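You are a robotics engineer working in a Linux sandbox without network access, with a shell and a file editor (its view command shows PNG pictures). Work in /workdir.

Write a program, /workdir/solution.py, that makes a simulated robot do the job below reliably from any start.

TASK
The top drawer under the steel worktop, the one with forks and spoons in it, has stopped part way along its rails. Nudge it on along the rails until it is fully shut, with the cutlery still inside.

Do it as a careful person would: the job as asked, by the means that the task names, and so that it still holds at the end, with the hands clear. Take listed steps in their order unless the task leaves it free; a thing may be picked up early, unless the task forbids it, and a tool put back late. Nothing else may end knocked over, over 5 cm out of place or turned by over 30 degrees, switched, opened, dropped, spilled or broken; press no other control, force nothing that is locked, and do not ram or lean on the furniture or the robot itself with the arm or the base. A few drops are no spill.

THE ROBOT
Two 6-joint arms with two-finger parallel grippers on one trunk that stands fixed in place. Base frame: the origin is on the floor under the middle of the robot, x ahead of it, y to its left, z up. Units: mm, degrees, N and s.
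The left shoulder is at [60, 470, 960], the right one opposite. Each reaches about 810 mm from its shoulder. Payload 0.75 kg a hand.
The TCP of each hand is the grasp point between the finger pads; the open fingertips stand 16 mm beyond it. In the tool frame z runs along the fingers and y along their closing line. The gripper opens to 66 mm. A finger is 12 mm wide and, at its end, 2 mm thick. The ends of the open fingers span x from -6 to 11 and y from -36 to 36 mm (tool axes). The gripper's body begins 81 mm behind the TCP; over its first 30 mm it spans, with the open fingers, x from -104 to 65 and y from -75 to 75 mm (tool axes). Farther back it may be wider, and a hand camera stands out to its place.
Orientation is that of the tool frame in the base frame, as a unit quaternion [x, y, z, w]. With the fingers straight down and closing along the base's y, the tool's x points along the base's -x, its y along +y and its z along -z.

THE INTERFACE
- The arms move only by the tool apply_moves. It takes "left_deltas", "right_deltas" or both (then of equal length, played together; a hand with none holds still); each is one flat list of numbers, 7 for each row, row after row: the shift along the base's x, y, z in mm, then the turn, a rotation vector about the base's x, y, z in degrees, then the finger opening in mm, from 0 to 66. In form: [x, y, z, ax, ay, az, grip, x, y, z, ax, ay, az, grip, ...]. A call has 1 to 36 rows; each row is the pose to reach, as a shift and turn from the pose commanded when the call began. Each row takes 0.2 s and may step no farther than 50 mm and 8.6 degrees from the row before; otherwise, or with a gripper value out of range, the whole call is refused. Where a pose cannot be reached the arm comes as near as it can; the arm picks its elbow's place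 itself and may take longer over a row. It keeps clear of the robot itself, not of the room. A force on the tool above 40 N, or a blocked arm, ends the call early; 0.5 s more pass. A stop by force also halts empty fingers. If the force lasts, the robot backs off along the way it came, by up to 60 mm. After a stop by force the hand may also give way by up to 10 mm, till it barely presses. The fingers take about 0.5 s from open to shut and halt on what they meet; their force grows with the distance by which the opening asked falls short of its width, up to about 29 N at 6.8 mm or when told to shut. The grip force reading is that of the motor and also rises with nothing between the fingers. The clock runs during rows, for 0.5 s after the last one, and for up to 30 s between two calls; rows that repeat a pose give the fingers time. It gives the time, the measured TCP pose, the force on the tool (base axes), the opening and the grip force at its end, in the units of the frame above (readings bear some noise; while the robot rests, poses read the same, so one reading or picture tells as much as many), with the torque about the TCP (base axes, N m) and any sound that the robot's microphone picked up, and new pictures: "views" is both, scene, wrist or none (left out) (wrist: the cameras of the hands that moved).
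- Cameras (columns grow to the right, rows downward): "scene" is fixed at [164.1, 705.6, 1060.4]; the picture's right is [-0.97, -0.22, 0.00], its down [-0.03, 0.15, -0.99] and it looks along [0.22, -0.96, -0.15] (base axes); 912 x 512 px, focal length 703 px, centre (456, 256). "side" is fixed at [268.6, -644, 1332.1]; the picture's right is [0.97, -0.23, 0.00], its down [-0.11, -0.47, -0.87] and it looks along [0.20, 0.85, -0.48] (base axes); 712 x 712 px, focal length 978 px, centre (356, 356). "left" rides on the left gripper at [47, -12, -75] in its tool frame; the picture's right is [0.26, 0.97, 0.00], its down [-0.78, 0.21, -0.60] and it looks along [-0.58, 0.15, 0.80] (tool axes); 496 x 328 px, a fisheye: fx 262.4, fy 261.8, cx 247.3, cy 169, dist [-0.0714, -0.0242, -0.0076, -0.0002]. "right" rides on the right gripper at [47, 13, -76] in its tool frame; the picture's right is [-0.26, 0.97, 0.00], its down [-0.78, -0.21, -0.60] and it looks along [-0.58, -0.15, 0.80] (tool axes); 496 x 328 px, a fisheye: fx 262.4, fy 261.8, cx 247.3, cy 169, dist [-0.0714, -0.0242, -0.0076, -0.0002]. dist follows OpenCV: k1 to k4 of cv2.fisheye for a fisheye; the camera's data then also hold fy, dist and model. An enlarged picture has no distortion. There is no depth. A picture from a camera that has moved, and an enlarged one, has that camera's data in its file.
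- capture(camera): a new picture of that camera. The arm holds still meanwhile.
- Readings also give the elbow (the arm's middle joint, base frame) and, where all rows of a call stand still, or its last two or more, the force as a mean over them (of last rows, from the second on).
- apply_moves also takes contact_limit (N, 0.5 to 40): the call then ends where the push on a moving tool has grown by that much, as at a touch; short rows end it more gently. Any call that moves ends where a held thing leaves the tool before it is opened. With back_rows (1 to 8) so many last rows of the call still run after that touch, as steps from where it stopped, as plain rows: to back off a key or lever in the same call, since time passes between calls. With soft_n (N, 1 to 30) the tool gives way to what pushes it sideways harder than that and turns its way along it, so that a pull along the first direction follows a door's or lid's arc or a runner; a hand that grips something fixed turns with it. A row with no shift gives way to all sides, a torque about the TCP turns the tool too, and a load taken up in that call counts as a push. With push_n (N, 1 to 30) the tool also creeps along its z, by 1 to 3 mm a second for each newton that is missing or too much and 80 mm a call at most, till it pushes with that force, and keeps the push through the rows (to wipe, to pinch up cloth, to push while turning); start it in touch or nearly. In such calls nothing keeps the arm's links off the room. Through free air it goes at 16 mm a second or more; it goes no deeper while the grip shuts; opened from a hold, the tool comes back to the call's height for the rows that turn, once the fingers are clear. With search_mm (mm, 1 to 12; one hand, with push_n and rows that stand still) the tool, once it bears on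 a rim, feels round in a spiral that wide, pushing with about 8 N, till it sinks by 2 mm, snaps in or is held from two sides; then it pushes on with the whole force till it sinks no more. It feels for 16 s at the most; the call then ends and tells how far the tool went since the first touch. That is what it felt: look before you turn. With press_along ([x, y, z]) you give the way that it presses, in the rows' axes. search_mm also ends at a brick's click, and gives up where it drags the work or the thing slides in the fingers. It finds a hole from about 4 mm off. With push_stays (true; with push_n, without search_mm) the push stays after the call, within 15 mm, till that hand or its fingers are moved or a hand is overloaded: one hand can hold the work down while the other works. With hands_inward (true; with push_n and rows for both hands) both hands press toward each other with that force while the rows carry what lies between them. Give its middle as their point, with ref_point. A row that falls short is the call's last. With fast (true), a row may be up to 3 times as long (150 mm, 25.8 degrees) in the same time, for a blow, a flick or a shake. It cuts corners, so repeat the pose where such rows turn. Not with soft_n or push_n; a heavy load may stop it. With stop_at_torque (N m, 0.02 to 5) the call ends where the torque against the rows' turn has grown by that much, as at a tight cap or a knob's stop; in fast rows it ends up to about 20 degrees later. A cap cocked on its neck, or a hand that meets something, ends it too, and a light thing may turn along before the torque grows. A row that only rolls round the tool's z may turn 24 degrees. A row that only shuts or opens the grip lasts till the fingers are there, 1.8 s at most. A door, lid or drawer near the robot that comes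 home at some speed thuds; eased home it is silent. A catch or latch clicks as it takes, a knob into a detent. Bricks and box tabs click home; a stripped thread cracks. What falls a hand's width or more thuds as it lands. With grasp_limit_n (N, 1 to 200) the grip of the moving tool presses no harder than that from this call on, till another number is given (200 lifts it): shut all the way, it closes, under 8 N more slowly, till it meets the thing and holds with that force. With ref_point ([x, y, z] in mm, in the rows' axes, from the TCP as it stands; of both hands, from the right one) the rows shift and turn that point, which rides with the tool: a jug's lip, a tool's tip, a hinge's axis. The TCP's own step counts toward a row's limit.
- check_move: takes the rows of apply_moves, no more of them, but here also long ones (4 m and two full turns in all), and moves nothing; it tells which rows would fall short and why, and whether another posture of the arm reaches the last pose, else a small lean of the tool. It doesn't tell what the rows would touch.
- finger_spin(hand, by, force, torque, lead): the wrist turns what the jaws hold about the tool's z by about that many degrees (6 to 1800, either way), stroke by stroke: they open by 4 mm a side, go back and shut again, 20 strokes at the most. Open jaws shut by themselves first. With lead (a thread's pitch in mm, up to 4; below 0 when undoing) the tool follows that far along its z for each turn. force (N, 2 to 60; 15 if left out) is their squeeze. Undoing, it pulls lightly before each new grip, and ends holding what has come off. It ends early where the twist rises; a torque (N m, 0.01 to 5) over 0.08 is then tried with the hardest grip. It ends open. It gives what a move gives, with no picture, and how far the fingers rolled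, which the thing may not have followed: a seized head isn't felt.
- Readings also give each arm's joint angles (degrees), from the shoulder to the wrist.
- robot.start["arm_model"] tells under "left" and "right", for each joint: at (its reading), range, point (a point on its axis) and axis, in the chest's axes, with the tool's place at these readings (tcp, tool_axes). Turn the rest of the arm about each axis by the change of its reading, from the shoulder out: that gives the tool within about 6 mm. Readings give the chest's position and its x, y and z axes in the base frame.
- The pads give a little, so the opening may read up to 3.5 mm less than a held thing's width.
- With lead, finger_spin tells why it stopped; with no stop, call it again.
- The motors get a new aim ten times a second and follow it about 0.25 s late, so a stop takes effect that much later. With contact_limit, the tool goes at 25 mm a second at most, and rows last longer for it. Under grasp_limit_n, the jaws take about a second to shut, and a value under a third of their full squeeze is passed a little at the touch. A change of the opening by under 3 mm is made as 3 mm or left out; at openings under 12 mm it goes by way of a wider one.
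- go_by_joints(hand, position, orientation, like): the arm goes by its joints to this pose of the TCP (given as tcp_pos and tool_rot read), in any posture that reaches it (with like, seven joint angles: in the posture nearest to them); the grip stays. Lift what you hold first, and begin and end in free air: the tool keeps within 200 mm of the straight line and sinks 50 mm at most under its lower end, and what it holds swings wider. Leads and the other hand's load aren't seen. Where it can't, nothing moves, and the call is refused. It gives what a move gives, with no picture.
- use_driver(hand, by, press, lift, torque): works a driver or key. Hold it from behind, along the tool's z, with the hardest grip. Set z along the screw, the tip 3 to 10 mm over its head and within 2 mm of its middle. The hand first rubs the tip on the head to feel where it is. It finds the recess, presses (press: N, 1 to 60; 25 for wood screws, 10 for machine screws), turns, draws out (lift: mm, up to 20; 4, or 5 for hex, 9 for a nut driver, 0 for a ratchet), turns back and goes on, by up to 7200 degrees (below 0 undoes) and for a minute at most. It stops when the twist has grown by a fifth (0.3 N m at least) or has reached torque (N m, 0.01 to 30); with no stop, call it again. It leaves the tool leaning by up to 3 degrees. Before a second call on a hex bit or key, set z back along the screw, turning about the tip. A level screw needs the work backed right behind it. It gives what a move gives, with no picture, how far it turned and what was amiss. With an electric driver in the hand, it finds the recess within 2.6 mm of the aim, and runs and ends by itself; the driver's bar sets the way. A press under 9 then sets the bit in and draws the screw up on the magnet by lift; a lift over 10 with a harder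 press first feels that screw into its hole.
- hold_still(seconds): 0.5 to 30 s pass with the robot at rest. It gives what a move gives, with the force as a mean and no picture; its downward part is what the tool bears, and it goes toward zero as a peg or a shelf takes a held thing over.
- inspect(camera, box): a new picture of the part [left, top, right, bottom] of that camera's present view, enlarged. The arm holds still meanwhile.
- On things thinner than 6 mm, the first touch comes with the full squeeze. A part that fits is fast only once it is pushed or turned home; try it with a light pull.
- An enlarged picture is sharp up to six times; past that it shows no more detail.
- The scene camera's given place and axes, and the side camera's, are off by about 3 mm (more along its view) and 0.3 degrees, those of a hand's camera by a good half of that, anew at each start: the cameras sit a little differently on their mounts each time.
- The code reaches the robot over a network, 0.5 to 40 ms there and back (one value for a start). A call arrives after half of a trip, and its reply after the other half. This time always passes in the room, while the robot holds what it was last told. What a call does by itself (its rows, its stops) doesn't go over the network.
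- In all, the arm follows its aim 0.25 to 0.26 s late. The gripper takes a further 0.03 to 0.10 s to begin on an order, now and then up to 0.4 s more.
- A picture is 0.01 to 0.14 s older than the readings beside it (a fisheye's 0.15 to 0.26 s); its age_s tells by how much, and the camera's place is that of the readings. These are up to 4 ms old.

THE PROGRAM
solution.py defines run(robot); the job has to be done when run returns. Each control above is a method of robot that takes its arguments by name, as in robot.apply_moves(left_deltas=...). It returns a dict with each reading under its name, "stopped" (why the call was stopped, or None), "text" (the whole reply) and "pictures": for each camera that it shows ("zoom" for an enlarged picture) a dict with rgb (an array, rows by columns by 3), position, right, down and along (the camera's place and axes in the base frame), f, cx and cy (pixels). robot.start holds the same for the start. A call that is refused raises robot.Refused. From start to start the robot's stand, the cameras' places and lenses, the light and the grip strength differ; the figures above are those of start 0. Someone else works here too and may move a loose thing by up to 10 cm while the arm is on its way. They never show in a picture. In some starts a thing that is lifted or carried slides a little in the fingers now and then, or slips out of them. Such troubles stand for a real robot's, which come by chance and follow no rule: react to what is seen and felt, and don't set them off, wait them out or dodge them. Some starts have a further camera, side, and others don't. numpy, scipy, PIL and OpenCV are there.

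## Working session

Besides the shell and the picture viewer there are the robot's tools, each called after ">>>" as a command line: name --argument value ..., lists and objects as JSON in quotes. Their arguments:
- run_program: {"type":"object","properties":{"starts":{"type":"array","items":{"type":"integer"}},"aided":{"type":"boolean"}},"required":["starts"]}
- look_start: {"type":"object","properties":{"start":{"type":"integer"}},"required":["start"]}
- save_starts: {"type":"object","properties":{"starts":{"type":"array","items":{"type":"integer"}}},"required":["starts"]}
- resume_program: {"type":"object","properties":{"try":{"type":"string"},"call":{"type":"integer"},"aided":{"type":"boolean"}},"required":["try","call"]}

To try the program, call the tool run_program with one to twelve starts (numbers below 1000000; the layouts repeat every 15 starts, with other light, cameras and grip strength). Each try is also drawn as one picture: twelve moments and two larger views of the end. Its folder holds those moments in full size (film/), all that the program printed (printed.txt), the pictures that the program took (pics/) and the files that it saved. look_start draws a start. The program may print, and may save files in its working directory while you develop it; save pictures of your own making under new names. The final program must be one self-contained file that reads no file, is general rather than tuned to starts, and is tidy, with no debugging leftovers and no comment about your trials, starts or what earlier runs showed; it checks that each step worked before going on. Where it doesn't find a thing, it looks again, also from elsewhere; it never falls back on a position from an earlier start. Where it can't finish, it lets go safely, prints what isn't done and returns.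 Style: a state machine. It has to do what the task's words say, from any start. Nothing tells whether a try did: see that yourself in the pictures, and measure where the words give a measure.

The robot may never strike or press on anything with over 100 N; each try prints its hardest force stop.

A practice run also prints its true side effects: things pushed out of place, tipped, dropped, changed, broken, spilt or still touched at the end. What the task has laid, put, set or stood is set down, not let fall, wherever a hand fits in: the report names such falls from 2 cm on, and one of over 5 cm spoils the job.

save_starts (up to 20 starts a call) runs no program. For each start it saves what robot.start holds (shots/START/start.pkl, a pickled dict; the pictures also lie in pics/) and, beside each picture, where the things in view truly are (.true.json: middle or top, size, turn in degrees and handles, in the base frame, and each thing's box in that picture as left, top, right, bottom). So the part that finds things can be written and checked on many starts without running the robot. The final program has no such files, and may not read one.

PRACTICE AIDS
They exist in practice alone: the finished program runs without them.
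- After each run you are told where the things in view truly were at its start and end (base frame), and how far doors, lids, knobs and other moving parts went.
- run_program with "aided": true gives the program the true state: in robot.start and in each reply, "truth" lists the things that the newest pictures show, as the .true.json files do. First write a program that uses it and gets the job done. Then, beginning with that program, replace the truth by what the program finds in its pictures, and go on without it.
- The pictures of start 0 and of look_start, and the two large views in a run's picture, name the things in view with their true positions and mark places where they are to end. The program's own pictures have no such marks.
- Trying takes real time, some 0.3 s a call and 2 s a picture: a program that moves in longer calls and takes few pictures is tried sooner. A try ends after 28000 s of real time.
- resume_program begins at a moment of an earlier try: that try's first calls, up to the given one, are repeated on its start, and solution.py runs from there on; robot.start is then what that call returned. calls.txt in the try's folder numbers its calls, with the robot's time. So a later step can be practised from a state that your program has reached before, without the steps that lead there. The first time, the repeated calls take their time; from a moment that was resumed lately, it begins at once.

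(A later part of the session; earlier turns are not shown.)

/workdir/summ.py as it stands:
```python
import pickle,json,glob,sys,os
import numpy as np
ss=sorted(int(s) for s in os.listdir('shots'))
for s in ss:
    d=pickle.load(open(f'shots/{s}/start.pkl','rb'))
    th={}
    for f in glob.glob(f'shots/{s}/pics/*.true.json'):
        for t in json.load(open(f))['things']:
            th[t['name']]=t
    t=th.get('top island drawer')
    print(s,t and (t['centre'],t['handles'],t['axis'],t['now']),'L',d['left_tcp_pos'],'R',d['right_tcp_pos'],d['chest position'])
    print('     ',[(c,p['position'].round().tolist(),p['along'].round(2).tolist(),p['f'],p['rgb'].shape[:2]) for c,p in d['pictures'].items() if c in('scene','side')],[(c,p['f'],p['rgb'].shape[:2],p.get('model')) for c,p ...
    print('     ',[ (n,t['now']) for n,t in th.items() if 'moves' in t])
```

View /workdir/v/m_scene.png

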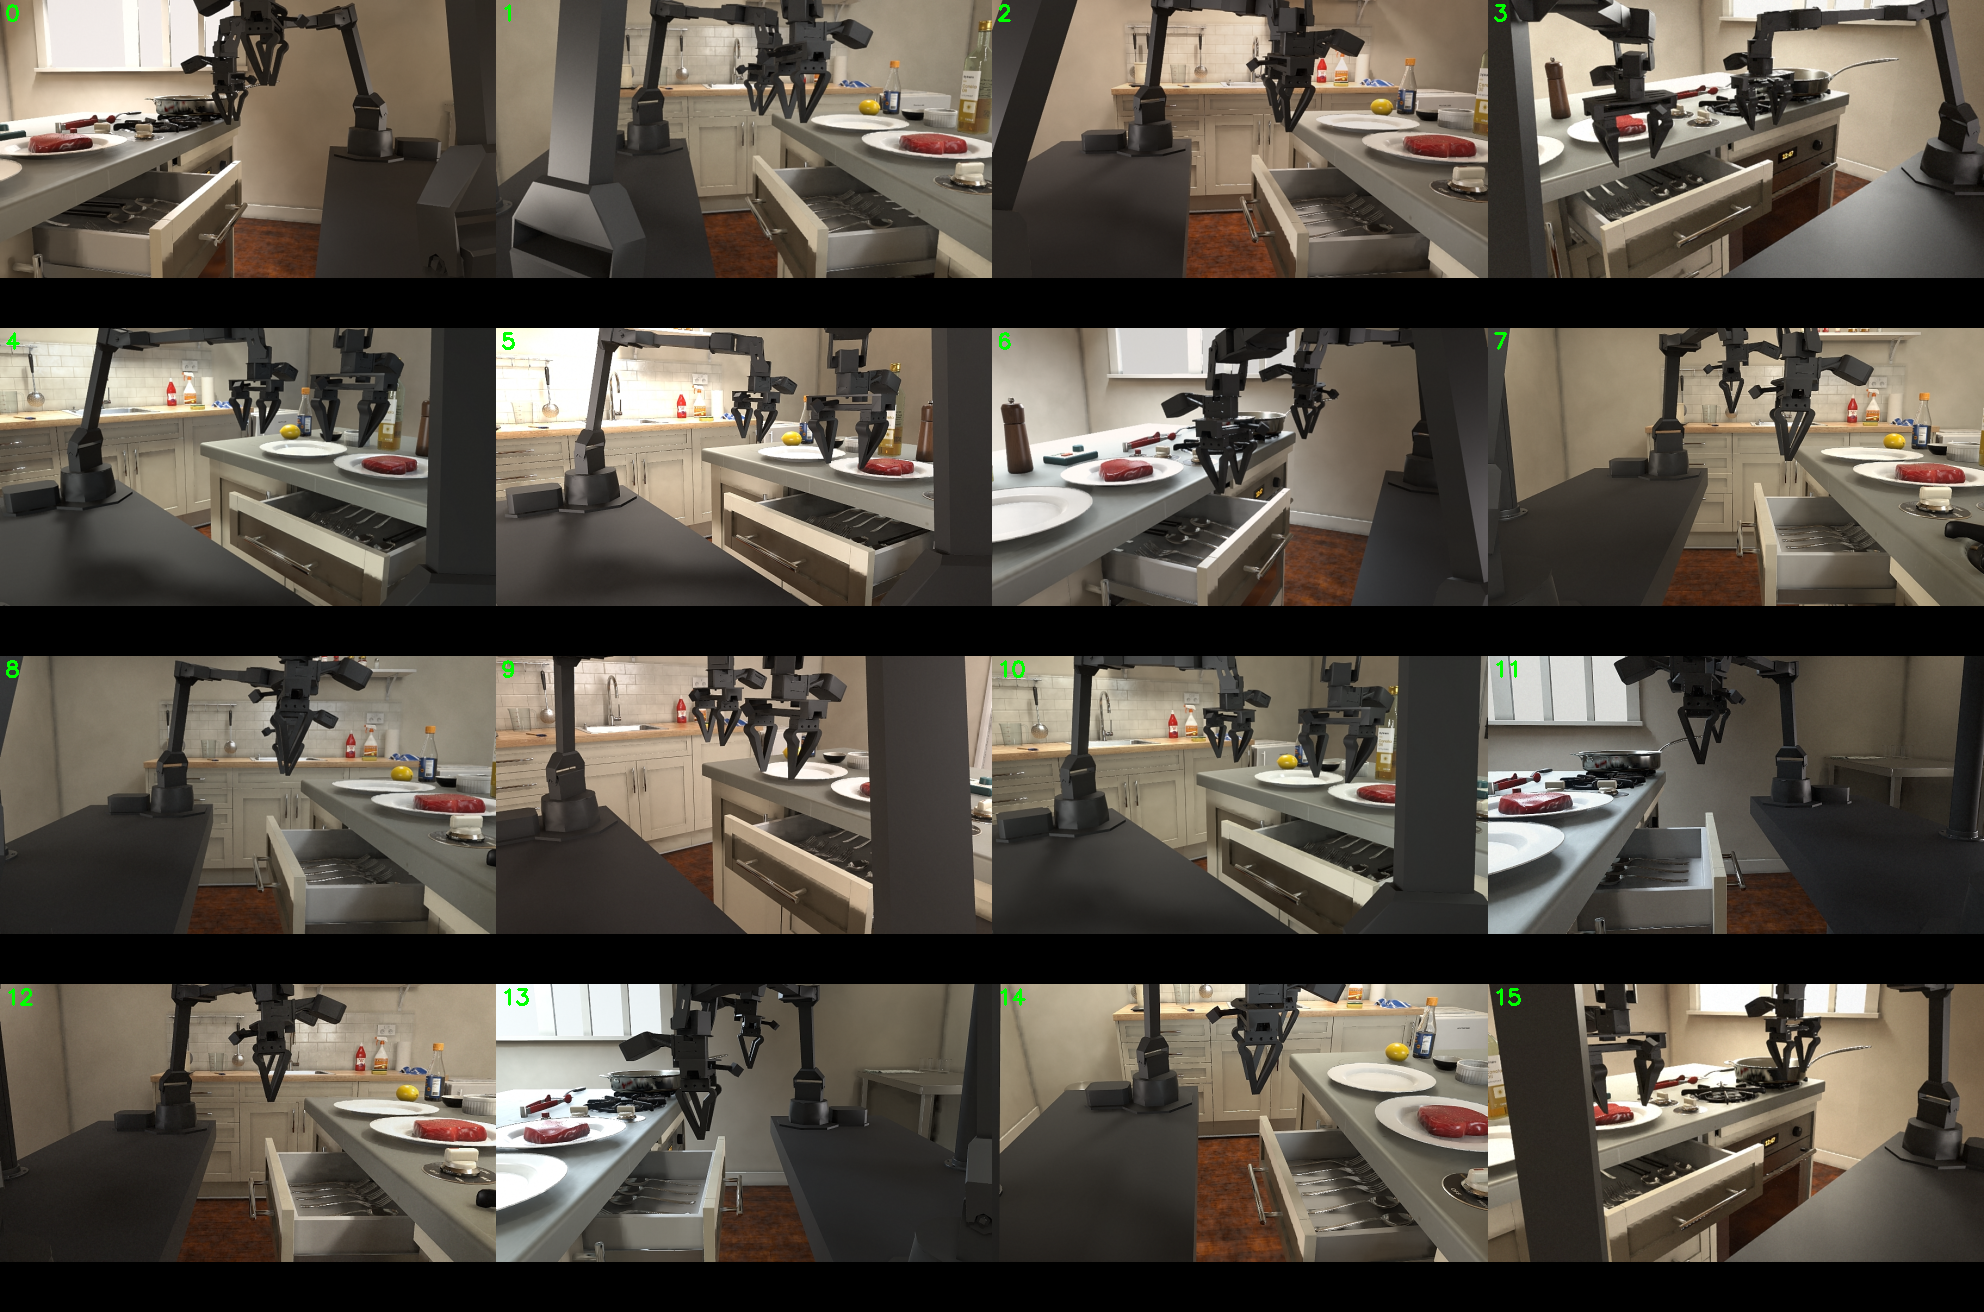

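View /workdir/v/m_side.png

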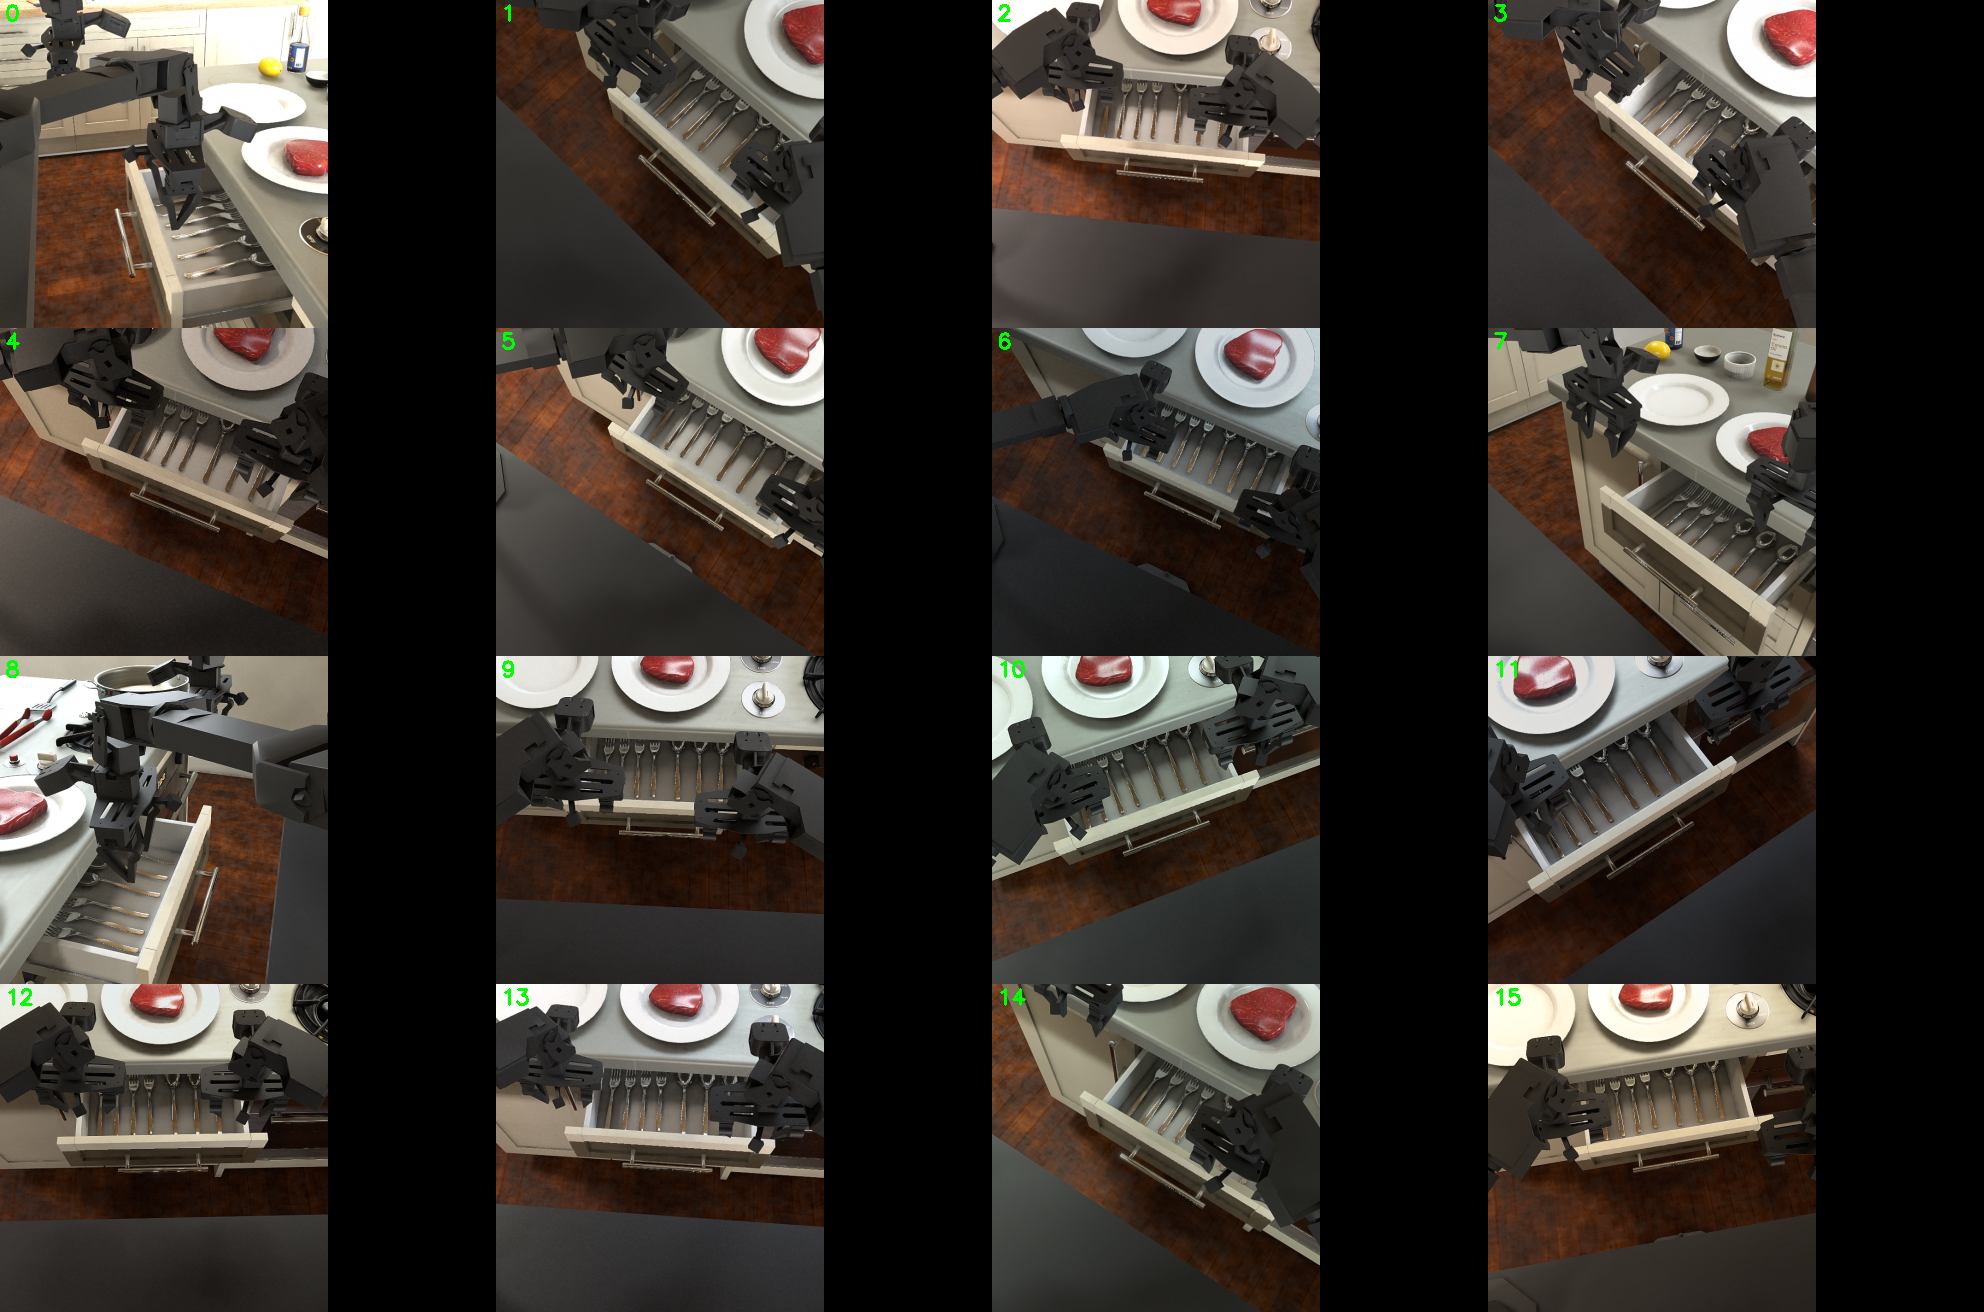

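View /workdir/v/m_left.png

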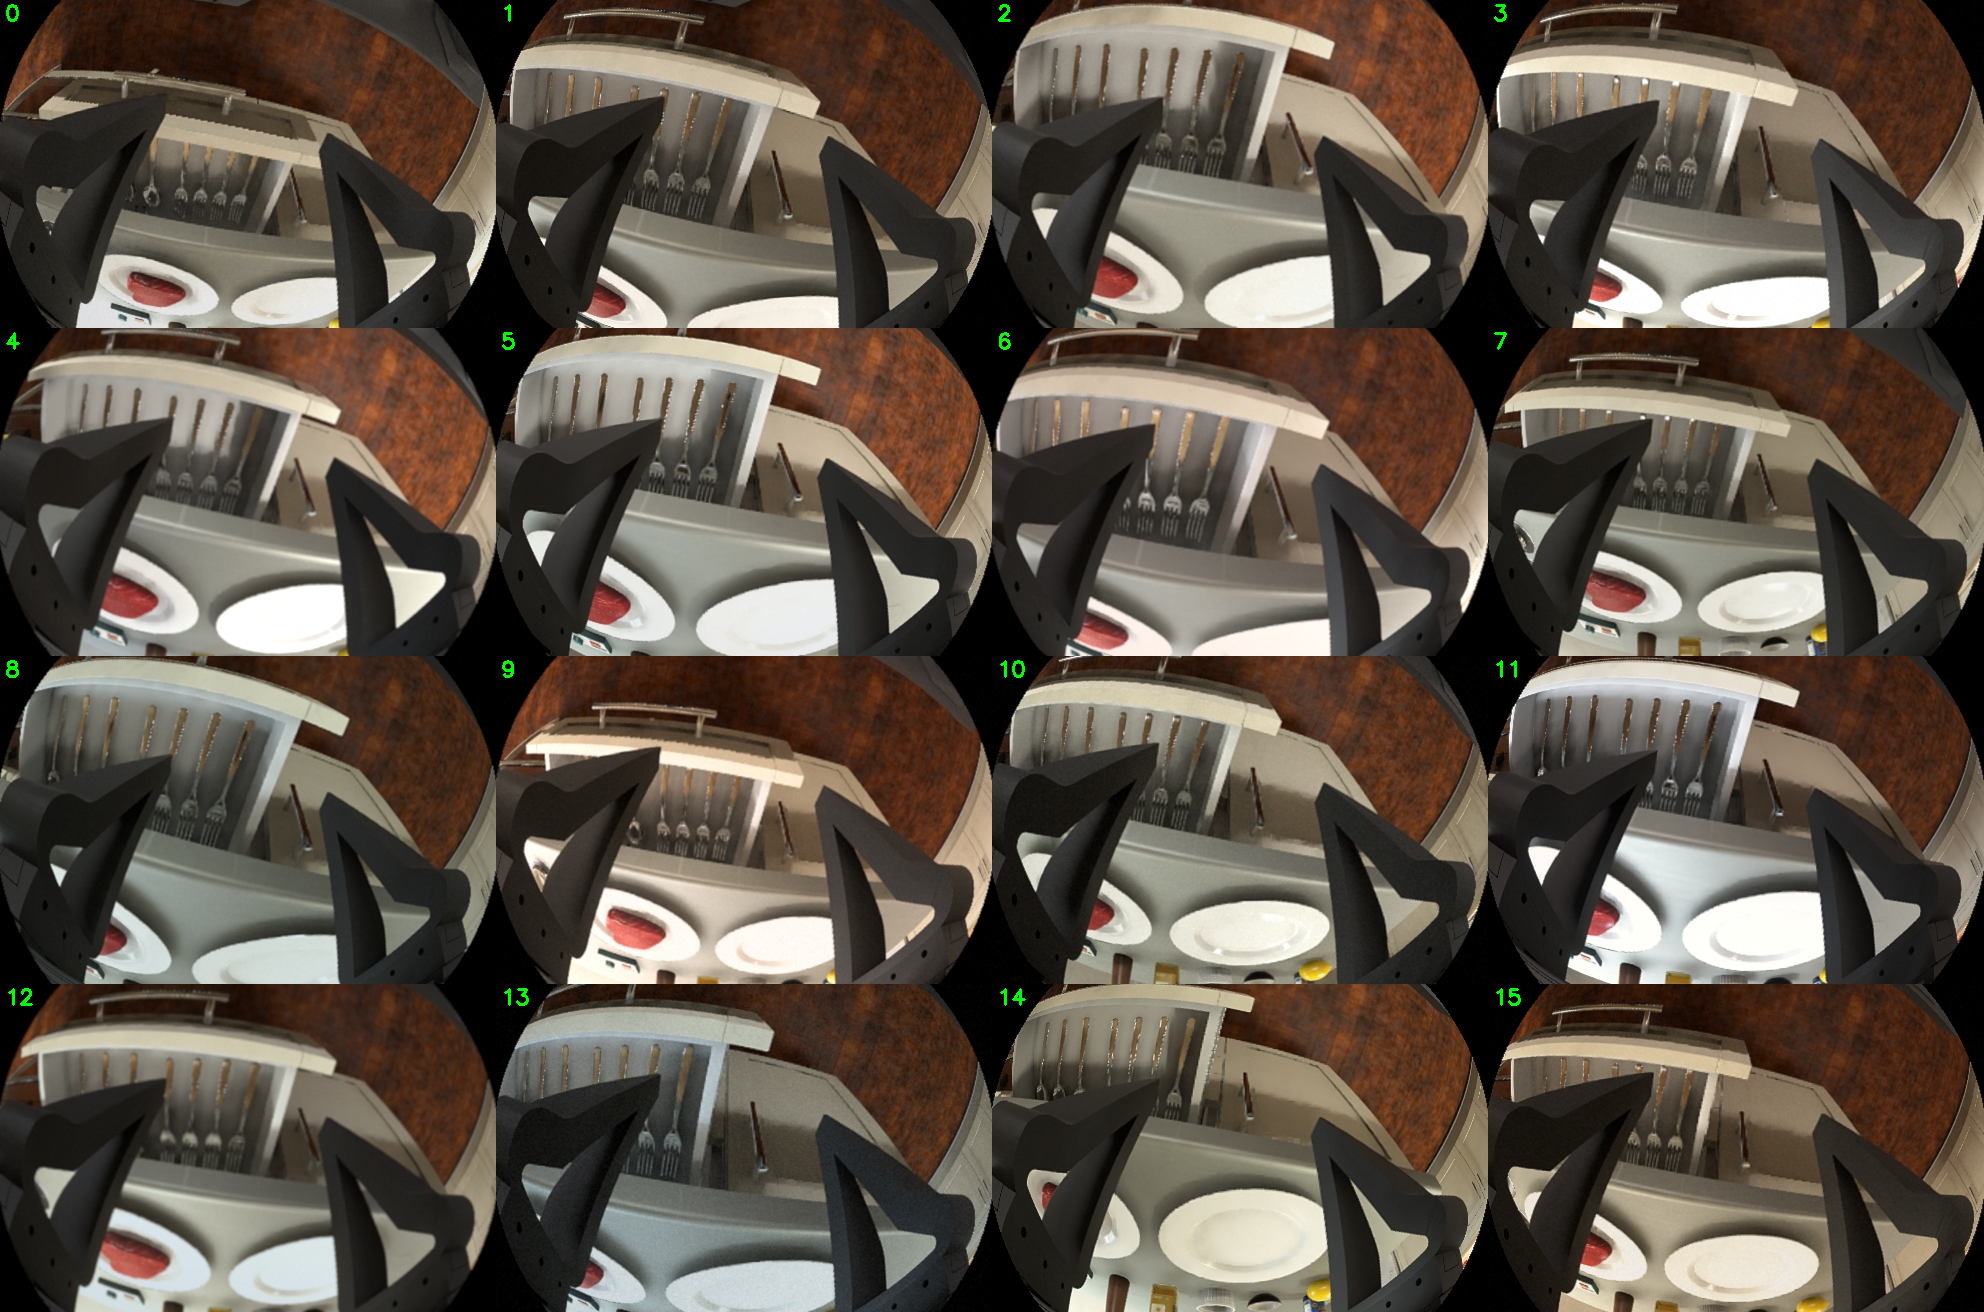

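>>> save_starts --starts '[100,1001,2002,3003,4004,5005,6006,7007,8008,9009,10010,20011,30012,40013,50014,123456,234567,345678,456789,987654]'

```text
shots/100: start.pkl, pics/000_scene.true.json, pics/000_right.true.json, pics/000_left.true.json, pics/000_side.true.json
shots/1001: start.pkl, pics/000_scene.true.json, pics/000_right.true.json, pics/000_left.true.json, pics/000_side.true.json
shots/2002: start.pkl, pics/000_scene.true.json, pics/000_right.true.json, pics/000_left.true.json, pics/000_side.true.json
shots/3003: start.pkl, pics/000_scene.true.json, pics/000_right.true.json, pics/000_left.true.json, pics/000_side.true.json
shots/4004: start.pkl, pics/000_scene.true.json, pics/000_right.true.json, pics/000_left.true.json, pics/000_side.true.json
shots/5005: start.pkl, pics/000_scene.true.json, pics/000_right.true.json, pics/000_left.true.json, pics/000_side.true.json
shots/6006: start.pkl, pics/000_scene.true.json, pics/000_right.true.json, pics/000_left.true.json, pics/000_side.true.json
shots/7007: start.pkl, pics/000_scene.true.json, pics/000_right.true.json, pics/000_left.true.json, pics/000_side.true.json
shots/8008: start.pkl, pics/000_scene.true.json, pics/000_right.true.json, pics/000_left.true.json, pics/000_side.true.json
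shots/9009: start.pkl, pics/000_scene.true.json, pics/000_right.true.json, pics/000_left.true.json, pics/000_side.true.json
shots/10010: start.pkl, pics/000_scene.true.json, pics/000_right.true.json, pics/000_left.true.json, pics/000_side.true.json
shots/20011: start.pkl, pics/000_scene.true.json, pics/000_right.true.json, pics/000_left.true.json, pics/000_side.true.json
shots/30012: start.pkl, pics/000_scene.true.json, pics/000_right.true.json, pics/000_left.true.json, pics/000_side.true.json
shots/40013: start.pkl, pics/000_scene.true.json, pics/000_right.true.json, pics/000_left.true.json, pics/000_side.true.json
shots/50014: start.pkl, pics/000_scene.true.json, pics/000_right.true.json, pics/000_left.true.json, pics/000_side.true.json
shots/123456: start.pkl, pics/000_scene.true.json, pics/000_right.true.json, pics/000_left.true.json, pics/000_side.true.json
shots/234567: start.pkl, pics/000_scene.true.json, pics/000_right.true.json, pics/000_left.true.json, pics/000_side.true.json
shots/345678: start.pkl, pics/000_scene.true.json, pics/000_right.true.json, pics/000_left.true.json, pics/000_side.true.json
shots/456789: start.pkl, pics/000_scene.true.json, pics/000_right.true.json, pics/000_left.true.json, pics/000_side.true.json
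shots/987654: start.pkl, pics/000_scene.true.json, pics/000_right.true.json, pics/000_left.true.json, pics/000_side.true.json
```

```bash
cd /workdir; python3 summ.py | tail -60 | grep -v "^      \[('top" | cut -c1-260
```

```text
100 ([540.0, -13.0, 775.0], [[294.0, -13.0, 792.0]], [-1.0, 0.0, 0.0], 200.0) L [340.9, 96.2, 1031.7] R [386.3, -158.7, 975.3] [0.1, 0.2, 959.9]
      [('scene', [338.0, -743.0, 1170.0], [-0.07, 0.95, -0.3], 703.4, (512, 912)), ('side', [-378.0, -799.0, 1348.0], [0.59, 0.73, -0.34], 978.1, (712, 712))] [('left', 262.4, (328, 496), 'fisheye')]
1001 ([540.0, 37.0, 775.0], [[294.0, 37.0, 792.0]], [-1.0, 0.0, 0.0], 200.0) L [325.3, 140.8, 1015.5] R [325.1, -140.0, 1005.9] [0.1, 0.0, 959.9]
      [('scene', [105.0, -707.0, 1073.0], [0.35, 0.93, -0.15], 703.4, (512, 912)), ('side', [48.0, 106.0, 1635.0], [0.32, -0.11, -0.94], 908.5, (712, 712))] [('left', 262.4, (328, 496), 'fisheye')]
2002 ([540.0, -13.0, 775.0], [[294.0, -13.0, 792.0]], [-1.0, 0.0, 0.0], 200.0) L [375.7, 184.2, 981.7] R [333.3, -119.7, 983.4] [0.1, 0.1, 959.9]
      [('scene', [42.0, -652.0, 1112.0], [0.31, 0.93, -0.22], 703.4, (512, 912)), ('side', [101.0, -161.0, 1635.0], [0.25, 0.25, -0.94], 978.1, (712, 712))] [('left', 262.4, (328, 496), 'fisheye')]
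3003 ([590.0, 37.0, 775.0], [[344.0, 37.0, 792.0]], [-1.0, 0.0, 0.0], 200.0) L [349.2, 231.0, 1051.2] R [328.0, -133.4, 990.8] [0.1, 0.0, 960.0]
      [('scene', [387.0, 778.0, 1085.0], [-0.06, -0.98, -0.19], 703.4, (512, 912)), ('side', [105.0, -21.0, 1640.0], [0.3, 0.09, -0.95], 860.2, (712, 712))] [('left', 262.4, (328, 496), 'fisheye')]
4004 ([540.0, 37.0, 775.0], [[294.0, 37.0, 792.0]], [-1.0, 0.0, 0.0], 200.0) L [323.0, 146.9, 1043.7] R [278.4, -82.1, 1066.9] [0.0, 0.2, 960.0]
      [('scene', [-210.0, 505.0, 1220.0], [0.64, -0.7, -0.33], 703.4, (512, 912)), ('side', [55.0, 93.0, 1641.0], [0.31, -0.08, -0.95], 874.6, (712, 712))] [('left', 262.4, (328, 496), 'fisheye')]
5005 ([540.0, -13.0, 775.0], [[294.0, -13.0, 792.0]], [-1.0, 0.0, 0.0], 200.0) L [329.6, 129.9, 1020.3] R [371.5, -192.6, 1022.9] [-0.1, 0.0, 960.2]
      [('scene', [-164.0, -567.0, 1191.0], [0.59, 0.76, -0.28], 703.4, (512, 912)), ('side', [253.0, 539.0, 1413.0], [0.01, -0.75, -0.66], 862.4, (712, 712))] [('left', 262.4, (328, 496), 'fisheye')]
6006 ([590.0, 37.0, 775.0], [[344.0, 37.0, 792.0]], [-1.0, 0.0, 0.0], 200.0) L [324.1, 143.4, 1047.4] R [331.0, -124.9, 1013.7] [0.2, -0.0, 960.0]
      [('scene', [242.0, 698.0, 1218.0], [0.1, -0.92, -0.39], 703.4, (512, 912)), ('side', [166.0, -117.0, 1650.0], [0.22, 0.23, -0.95], 978.1, (712, 712))] [('left', 262.4, (328, 496), 'fisheye')]
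7007 ([540.0, 37.0, 775.0], [[294.0, 37.0, 792.0]], [-1.0, 0.0, 0.0], 200.0) L [356.3, 219.3, 1061.9] R [280.1, -76.4, 1078.0] [0.0, -0.0, 960.1]
      [('scene', [-116.0, -518.0, 1137.0], [0.53, 0.82, -0.23], 703.4, (512, 912)), ('side', [117.0, 140.0, 1661.0], [0.25, -0.08, -0.97], 890.2, (712, 712))] [('left', 262.4, (328, 496), 'fisheye')]
8008 ([540.0, 37.0, 775.0], [[294.0, 37.0, 792.0]], [-1.0, 0.0, 0.0], 200.0) L [370.0, 195.7, 1034.1] R [336.8, -107.9, 1036.8] [-0.1, -0.0, 960.1]
      [('scene', [-84.0, -538.0, 1203.0], [0.47, 0.83, -0.31], 703.4, (512, 912)), ('side', [-122.0, 178.0, 1942.0], [0.4, -0.11, -0.91], 978.1, (712, 712))] [('left', 262.4, (328, 496), 'fisheye')]
9009 ([590.0, 37.0, 775.0], [[344.0, 37.0, 792.0]], [-1.0, 0.0, 0.0], 200.0) L [380.8, 232.8, 1001.5] R [327.0, -135.8, 1022.7] [0.0, -0.1, 960.1]
      [('scene', [333.0, -690.0, 1051.0], [-0.0, 0.98, -0.18], 703.4, (512, 912)), ('side', [131.0, 58.0, 1652.0], [0.27, -0.02, -0.96], 827.8, (712, 712))] [('left', 262.4, (328, 496), 'fisheye')]
10010 ([540.0, 37.0, 775.0], [[294.0, 37.0, 792.0]], [-1.0, 0.0, 0.0], 200.0) L [319.0, 154.4, 1025.1] R [327.6, -134.9, 1053.0] [0.0, 0.1, 960.0]
      [('scene', [-247.0, 481.0, 1153.0], [0.7, -0.67, -0.24], 703.4, (512, 912)), ('side', [34.0, 14.0, 1637.0], [0.34, -0.0, -0.94], 843.6, (712, 712))] [('left', 262.4, (328, 496), 'fisheye')]
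20011 ([540.0, -13.0, 775.0], [[294.0, -13.0, 792.0]], [-1.0, 0.0, 0.0], 200.0) L [278.8, 79.3, 1049.9] R [327.2, -134.9, 1042.3] [0.0, 0.1, 959.9]
      [('scene', [123.0, 692.0, 1043.0], [0.34, -0.93, -0.12], 703.4, (512, 912)), ('side', [117.0, 100.0, 1650.0], [0.22, -0.17, -0.96], 978.1, (712, 712))] [('left', 262.4, (328, 496), 'fisheye')]
30012 ([540.0, -13.0, 775.0], [[294.0, -13.0, 792.0]], [-1.0, 0.0, 0.0], 200.0) L [334.4, 117.0, 1021.6] R [330.4, -126.9, 1032.1] [0.0, -0.1, 959.9]
      [('scene', [-179.0, -500.0, 1237.0], [0.6, 0.72, -0.35], 703.4, (512, 912)), ('side', [54.0, -0.0, 1644.0], [0.31, -0.01, -0.95], 831.9, (712, 712))] [('left', 262.4, (328, 496), 'fisheye')]
40013 ([540.0, 37.0, 775.0], [[294.0, 37.0, 792.0]], [-1.0, 0.0, 0.0], 200.0) L [308.3, 173.2, 1064.0] R [343.2, -85.6, 1010.3] [0.1, -0.1, 960.0]
      [('scene', [181.0, -682.0, 1073.0], [0.12, 0.98, -0.17], 703.4, (512, 912)), ('side', [78.0, -37.0, 1646.0], [0.28, 0.09, -0.96], 858.4, (712, 712))] [('left', 262.4, (328, 496), 'fisheye')]
50014 ([540.0, -13.0, 775.0], [[294.0, -13.0, 792.0]], [-1.0, 0.0, 0.0], 200.0) L [322.8, 146.3, 1040.1] R [330.3, -127.6, 1058.3] [0.0, -0.0, 960.2]
      [('scene', [179.0, 725.0, 1101.0], [0.12, -0.97, -0.2], 703.4, (512, 912)), ('side', [48.0, 181.0, 1620.0], [0.32, -0.29, -0.9], 978.1, (712, 712))] [('left', 262.4, (328, 496), 'fisheye')]
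123456 ([590.0, 37.0, 775.0], [[344.0, 37.0, 792.0]], [-1.0, 0.0, 0.0], 200.0) L [321.0, 150.4, 1062.3] R [330.8, -125.6, 1041.1] [0.2, -0.3, 960.1]
      [('scene', [420.0, 749.0, 1060.0], [-0.1, -0.98, -0.17], 703.4, (512, 912)), ('side', [184.0, 5.0, 1666.0], [0.19, 0.03, -0.98], 816.7, (712, 712))] [('left', 262.4, (328, 496), 'fisheye')]
234567 ([540.0, -13.0, 775.0], [[294.0, -13.0, 792.0]], [-1.0, 0.0, 0.0], 200.0) L [376.2, 183.0, 989.6] R [362.1, -209.0, 1060.3] [-0.0, -0.0, 959.8]
      [('scene', [169.0, -732.0, 1100.0], [0.14, 0.97, -0.2], 703.4, (512, 912)), ('side', [76.0, -200.0, 1626.0], [0.31, 0.25, -0.92], 937.1, (712, 712))] [('left', 262.4, (328, 496), 'fisheye')]
345678 ([590.0, 37.0, 775.0], [[344.0, 37.0, 792.0]], [-1.0, 0.0, 0.0], 200.0) L [351.5, 227.7, 1077.5] R [335.7, -111.6, 1005.3] [0.1, 0.1, 960.1]
      [('scene', [-194.0, 534.0, 1141.0], [0.69, -0.69, -0.22], 703.4, (512, 912)), ('side', [197.0, -555.0, 1337.0], [0.31, 0.81, -0.51], 978.1, (712, 712))] [('left', 262.4, (328, 496), 'fisheye')]
456789 ([590.0, 37.0, 775.0], [[344.0, 37.0, 792.0]], [-1.0, 0.0, 0.0], 200.0) L [354.2, 222.4, 1010.1] R [275.5, -90.5, 1057.1] [0.1, -0.1, 959.9]
      [('scene', [330.0, 751.0, 1231.0], [-0.0, -0.93, -0.37], 703.4, (512, 912)), ('side', [124.0, 57.0, 1651.0], [0.27, 0.08, -0.96], 789.1, (712, 712))] [('left', 262.4, (328, 496), 'fisheye')]
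987654 ([590.0, 37.0, 775.0], [[344.0, 37.0, 792.0]], [-1.0, 0.0, 0.0], 200.0) L [396.4, 263.0, 1003.2] R [344.2, -83.9, 981.8] [0.1, -0.2, 959.9]
      [('scene', [73.0, -597.0, 1078.0], [0.48, 0.86, -0.16], 703.4, (512, 912)), ('side', [149.0, 76.0, 1661.0], [0.24, 0.01, -0.97], 819.5, (712, 712))] [('left', 262.4, (328, 496), 'fisheye')]
```

```bash
cd /workdir; cat > lib.py <<'E'
import pickle,json,glob,os,cv2,numpy as np
def load(s):
    d=pickle.load(open(f'/workdir/shots/{s}/start.pkl','rb'))
    for f in glob.glob(f'/workdir/shots/{s}/pics/*.true.json'):
        for t in json.load(open(f))['things']:
            if t['name']=='top island drawer': d['H']=np.array(t['handles'][0])
    return d
def allstarts(): return sorted(int(s) for s in os.listdir('/workdir/shots'))
def proj(p,P):
    P=np.asarray(P,float)-np.asarray(p['position'])
    x,y,z=P@np.asarray(p['right']),P@np.asarray(p['down']),P@np.asarray(p['along'])
    if p.get('model')=='fisheye':
        r=np.hypot(x,y); t=np.arctan2(r,z); k=p['dist']
        td=t*(1+k[0]*t**2+k[1]*t**4+k[2]*t**6+k[3]*t**8)
        return np.stack([p['cx']+p['f']*td*x/r,p['cy']+p['fy']*td*y/r],-1)
    return np.stack([p['cx']+p['f']*x/z,p['cy']+p['f']*y/z],-1)
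def ray(p,u,v):
    d=np.asarray(p['along'])+np.asarray(p['right'])*(u-p['cx'])/p['f']+np.asarray(p['down'])*(v-p['cy'])/p['f']
    return d/np.linalg.norm(d)
def rect(p,O,U,V,nu,nv):
    g=np.asarray(O,float)+np.arange(nu)[None,:,None]*np.asarray(U,float)+np.arange(nv)[:,None,None]*np.asarray(V,float)
    uv=proj(p,g).astype(np.float32)-0.5
    return cv2.remap(p['rgb'],uv[...,0],uv[...,1],cv2.INTER_LINEAR)
E
python3 -c "
from lib import *
for s,c in [(13,'scene'),(3,'scene'),(12,'scene'),(7,'side'),(100,'side')]:
    im=load(s)['pictures'][c]['rgb']
    cv2.imwrite(f'v/{s}_{c}.png',cv2.resize(im,None,fx=2,fy=2,interpolation=cv2.INTER_CUBIC)[:,:,::-1])
"
```

```text
(no output)
```

View /workdir/v/3_scene.png

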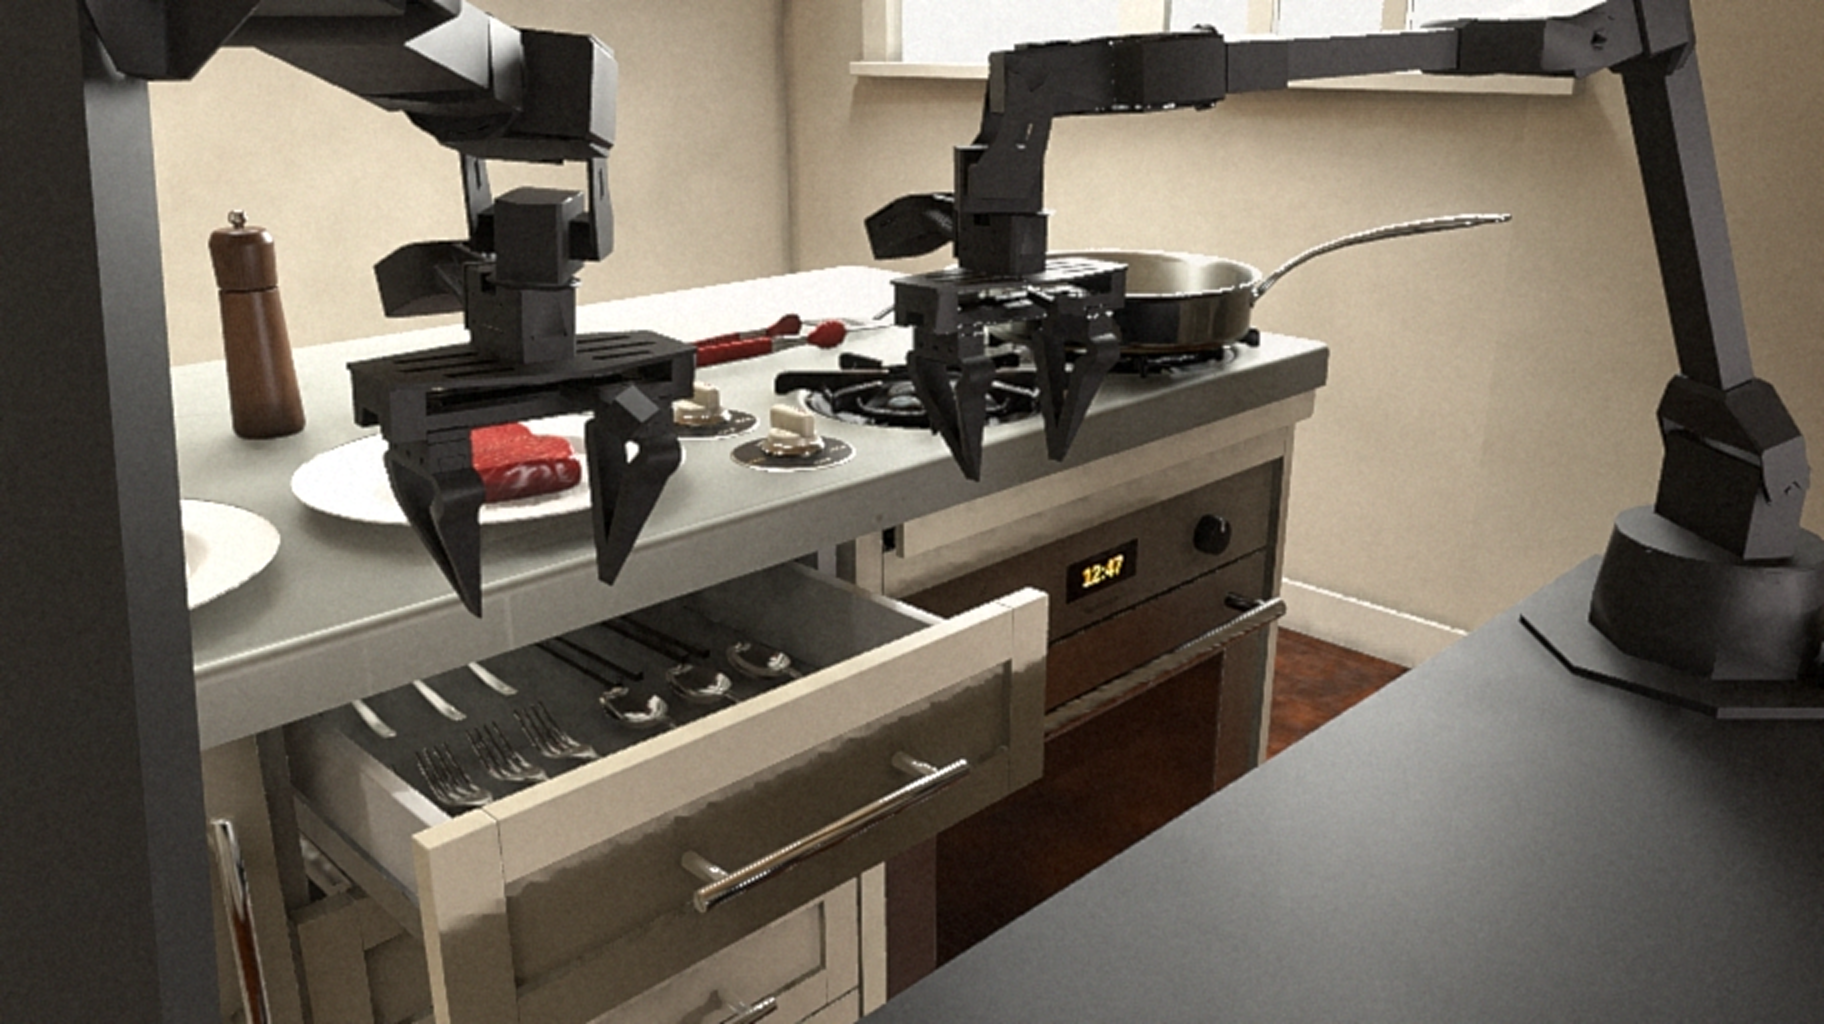

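View /workdir/v/12_scene.png

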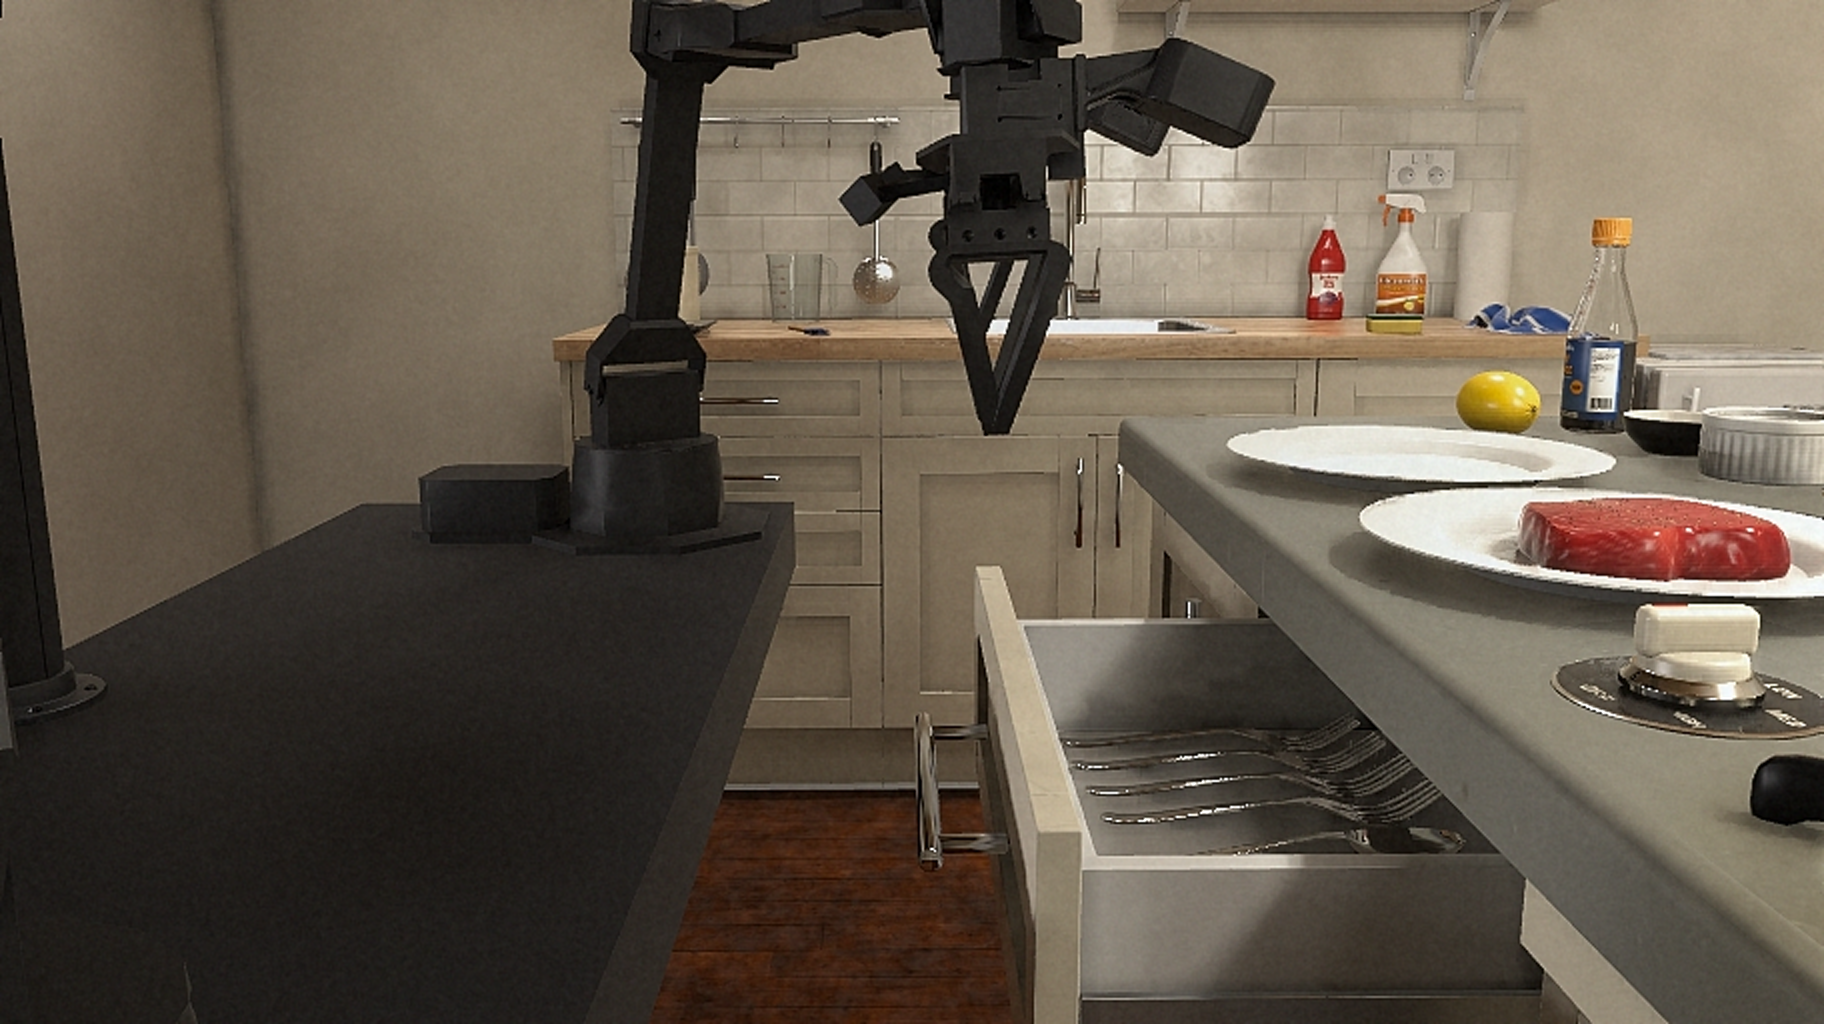

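```bash
cd /workdir; cat > tri.py <<'E'
from lib import *
def tri(obs):
    A=np.zeros((3,3));b=np.zeros(3);L=[]
    for s,c,u,v in obs:
        d=load(s);p=d['pictures'][c];r=ray(p,u/2,v/2);o=p['position']-d['H']*[1,1,0]
        M=np.eye(3)-np.outer(r,r);A+=M;b+=M@o;L.append((M,o))
    X=np.linalg.solve(A,b);return X.round(1),[round(np.linalg.norm(M@(X-o)),1) for M,o in L]
print('top front left',tri([(3,'scene',428,848),(12,'scene',976,567)]))
print('top back left',tri([(3,'scene',413,835),(12,'scene',1000,567)]))
print('top front right',tri([(3,'scene',1047,594),(12,'scene',1037,832)]))
print('top back right',tri([(3,'scene',1030,587),(12,'scene',1082,832)]))
print('handle left',tri([(3,'scene',702,901),(12,'scene',923,720)]))
print('handle right',tri([(3,'scene',965,767),(12,'scene',931,859)]))
def onz(s,c,u,v,ax,val,rel=True):
    d=load(s);p=d['pictures'][c];r=ray(p,u/2,v/2);o=p['position']-(d['H']*[1,1,0] if rel else 0)
    return (o+r*(val-o[ax])/r[ax]).round(1)
print('worktop',onz(12,'scene',1122,420,2,910),onz(12,'scene',1824,960,2,910),onz(3,'scene',1328,345,2,910),onz(3,'scene',200,668,2,910))
print('wt low',onz(3,'scene',200,750,0,211),onz(12,'scene',1522,878,0,211))
print('front bottom',onz(3,'scene',1040,775,0,36))
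print('panel',onz(3,'scene',1010,658,0,36),onz(3,'scene',1008,745,0,36),onz(3,'scene',505,900,0,36))
print('slab',[onz(12,'scene',794,504,2,z,False) for z in(820,835,850)],[onz(12,'scene',583,1023,2,z,False) for z in(820,835,850)],[onz(3,'scene',860,1023,2,z,False) for z in(820,835,850)],[onz(3,'scene',1598,555,2,z,False) for z in(820,835,850)])
d=load(12);print(d['right_tcp_pos'])
for n,u,v in [('tip',996,433),('cam',1275,80),('cam',1240,146),('cam',1175,40),('small',838,198),('small',862,226),('finger',930,280),('finger',1070,265),('body',917,160),('body',1085,160),('pad',984,433),('pad',1009,433)]:
    print(n,onz(12,'scene',u,v,1,-151 if n not in('tip','finger','pad') else -190,False)-d['right_tcp_pos'])
E
python3 tri.py
```

```text
top front left (array([ 37.3, 223.5, 862.1]), [np.float64(0.9), np.float64(0.9)])
top back left (array([ 53.8, 223.1, 861.9]), [np.float64(0.6), np.float64(0.6)])
top front right (array([  38.5, -222.5,  861.4]), [np.float64(2.1), np.float64(2.1)])
top back right (array([  55.4, -223.9,  861.7]), [np.float64(1.6), np.float64(1.6)])
handle left (array([ -1.6,  99.3, 793.4]), [np.float64(0.7), np.float64(0.7)])
handle right (array([-6.000e-01, -1.010e+02,  7.935e+02]), [np.float64(0.9), np.float64(0.9)])
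worktop [204.8 659.3 910. ] [ 212.3 -415.1  910. ] [ 211.8 -879.1  910. ] [207.1 259.7 910. ]
wt low [211.  265.7 863. ] [ 211.  -256.3  856.2]
front bottom [  36.  -216.2  728.6]
panel [  36.  -181.2  829.9] [  36.  -181.3  765.3] [ 36.  189.6 819.3]
slab [array([168.5, 674.9, 820. ]), array([174.8, 594.1, 835. ]), array([181. , 513.4, 850. ])] [array([ 168.9, -303.2,  820. ]), array([ 175.1, -328.4,  835. ]), array([ 181.3, -353.5,  850. ])] [array([190.4, 164. , 820. ]), array([176.4, 176.5, 835. ]), array([162.5, 189. , 850. ])] [array([ 192.3, -651.3,  820. ]), array([ 178.3, -608.4,  835. ]), array([ 164.3, -565.4,  850. ])]
[319.6, -151.4, 1022.9]
tip [ -3.1 -38.6 -13.6]
cam [111.8   0.4 126.1]
cam [ 98.6   0.4 100. ]
cam [ 70.4   0.4 141.7]
small [-66.9   0.4  79.1]
small [-57.    0.4  67.7]
finger [-29.6 -38.6  46.6]
finger [ 25.  -38.6  52.4]
body [-34.2   0.4  94.3]
body [34.9  0.4 94.4]
pad [ -7.9 -38.6 -13.6]
pad [  2.1 -38.6 -13.6]
```

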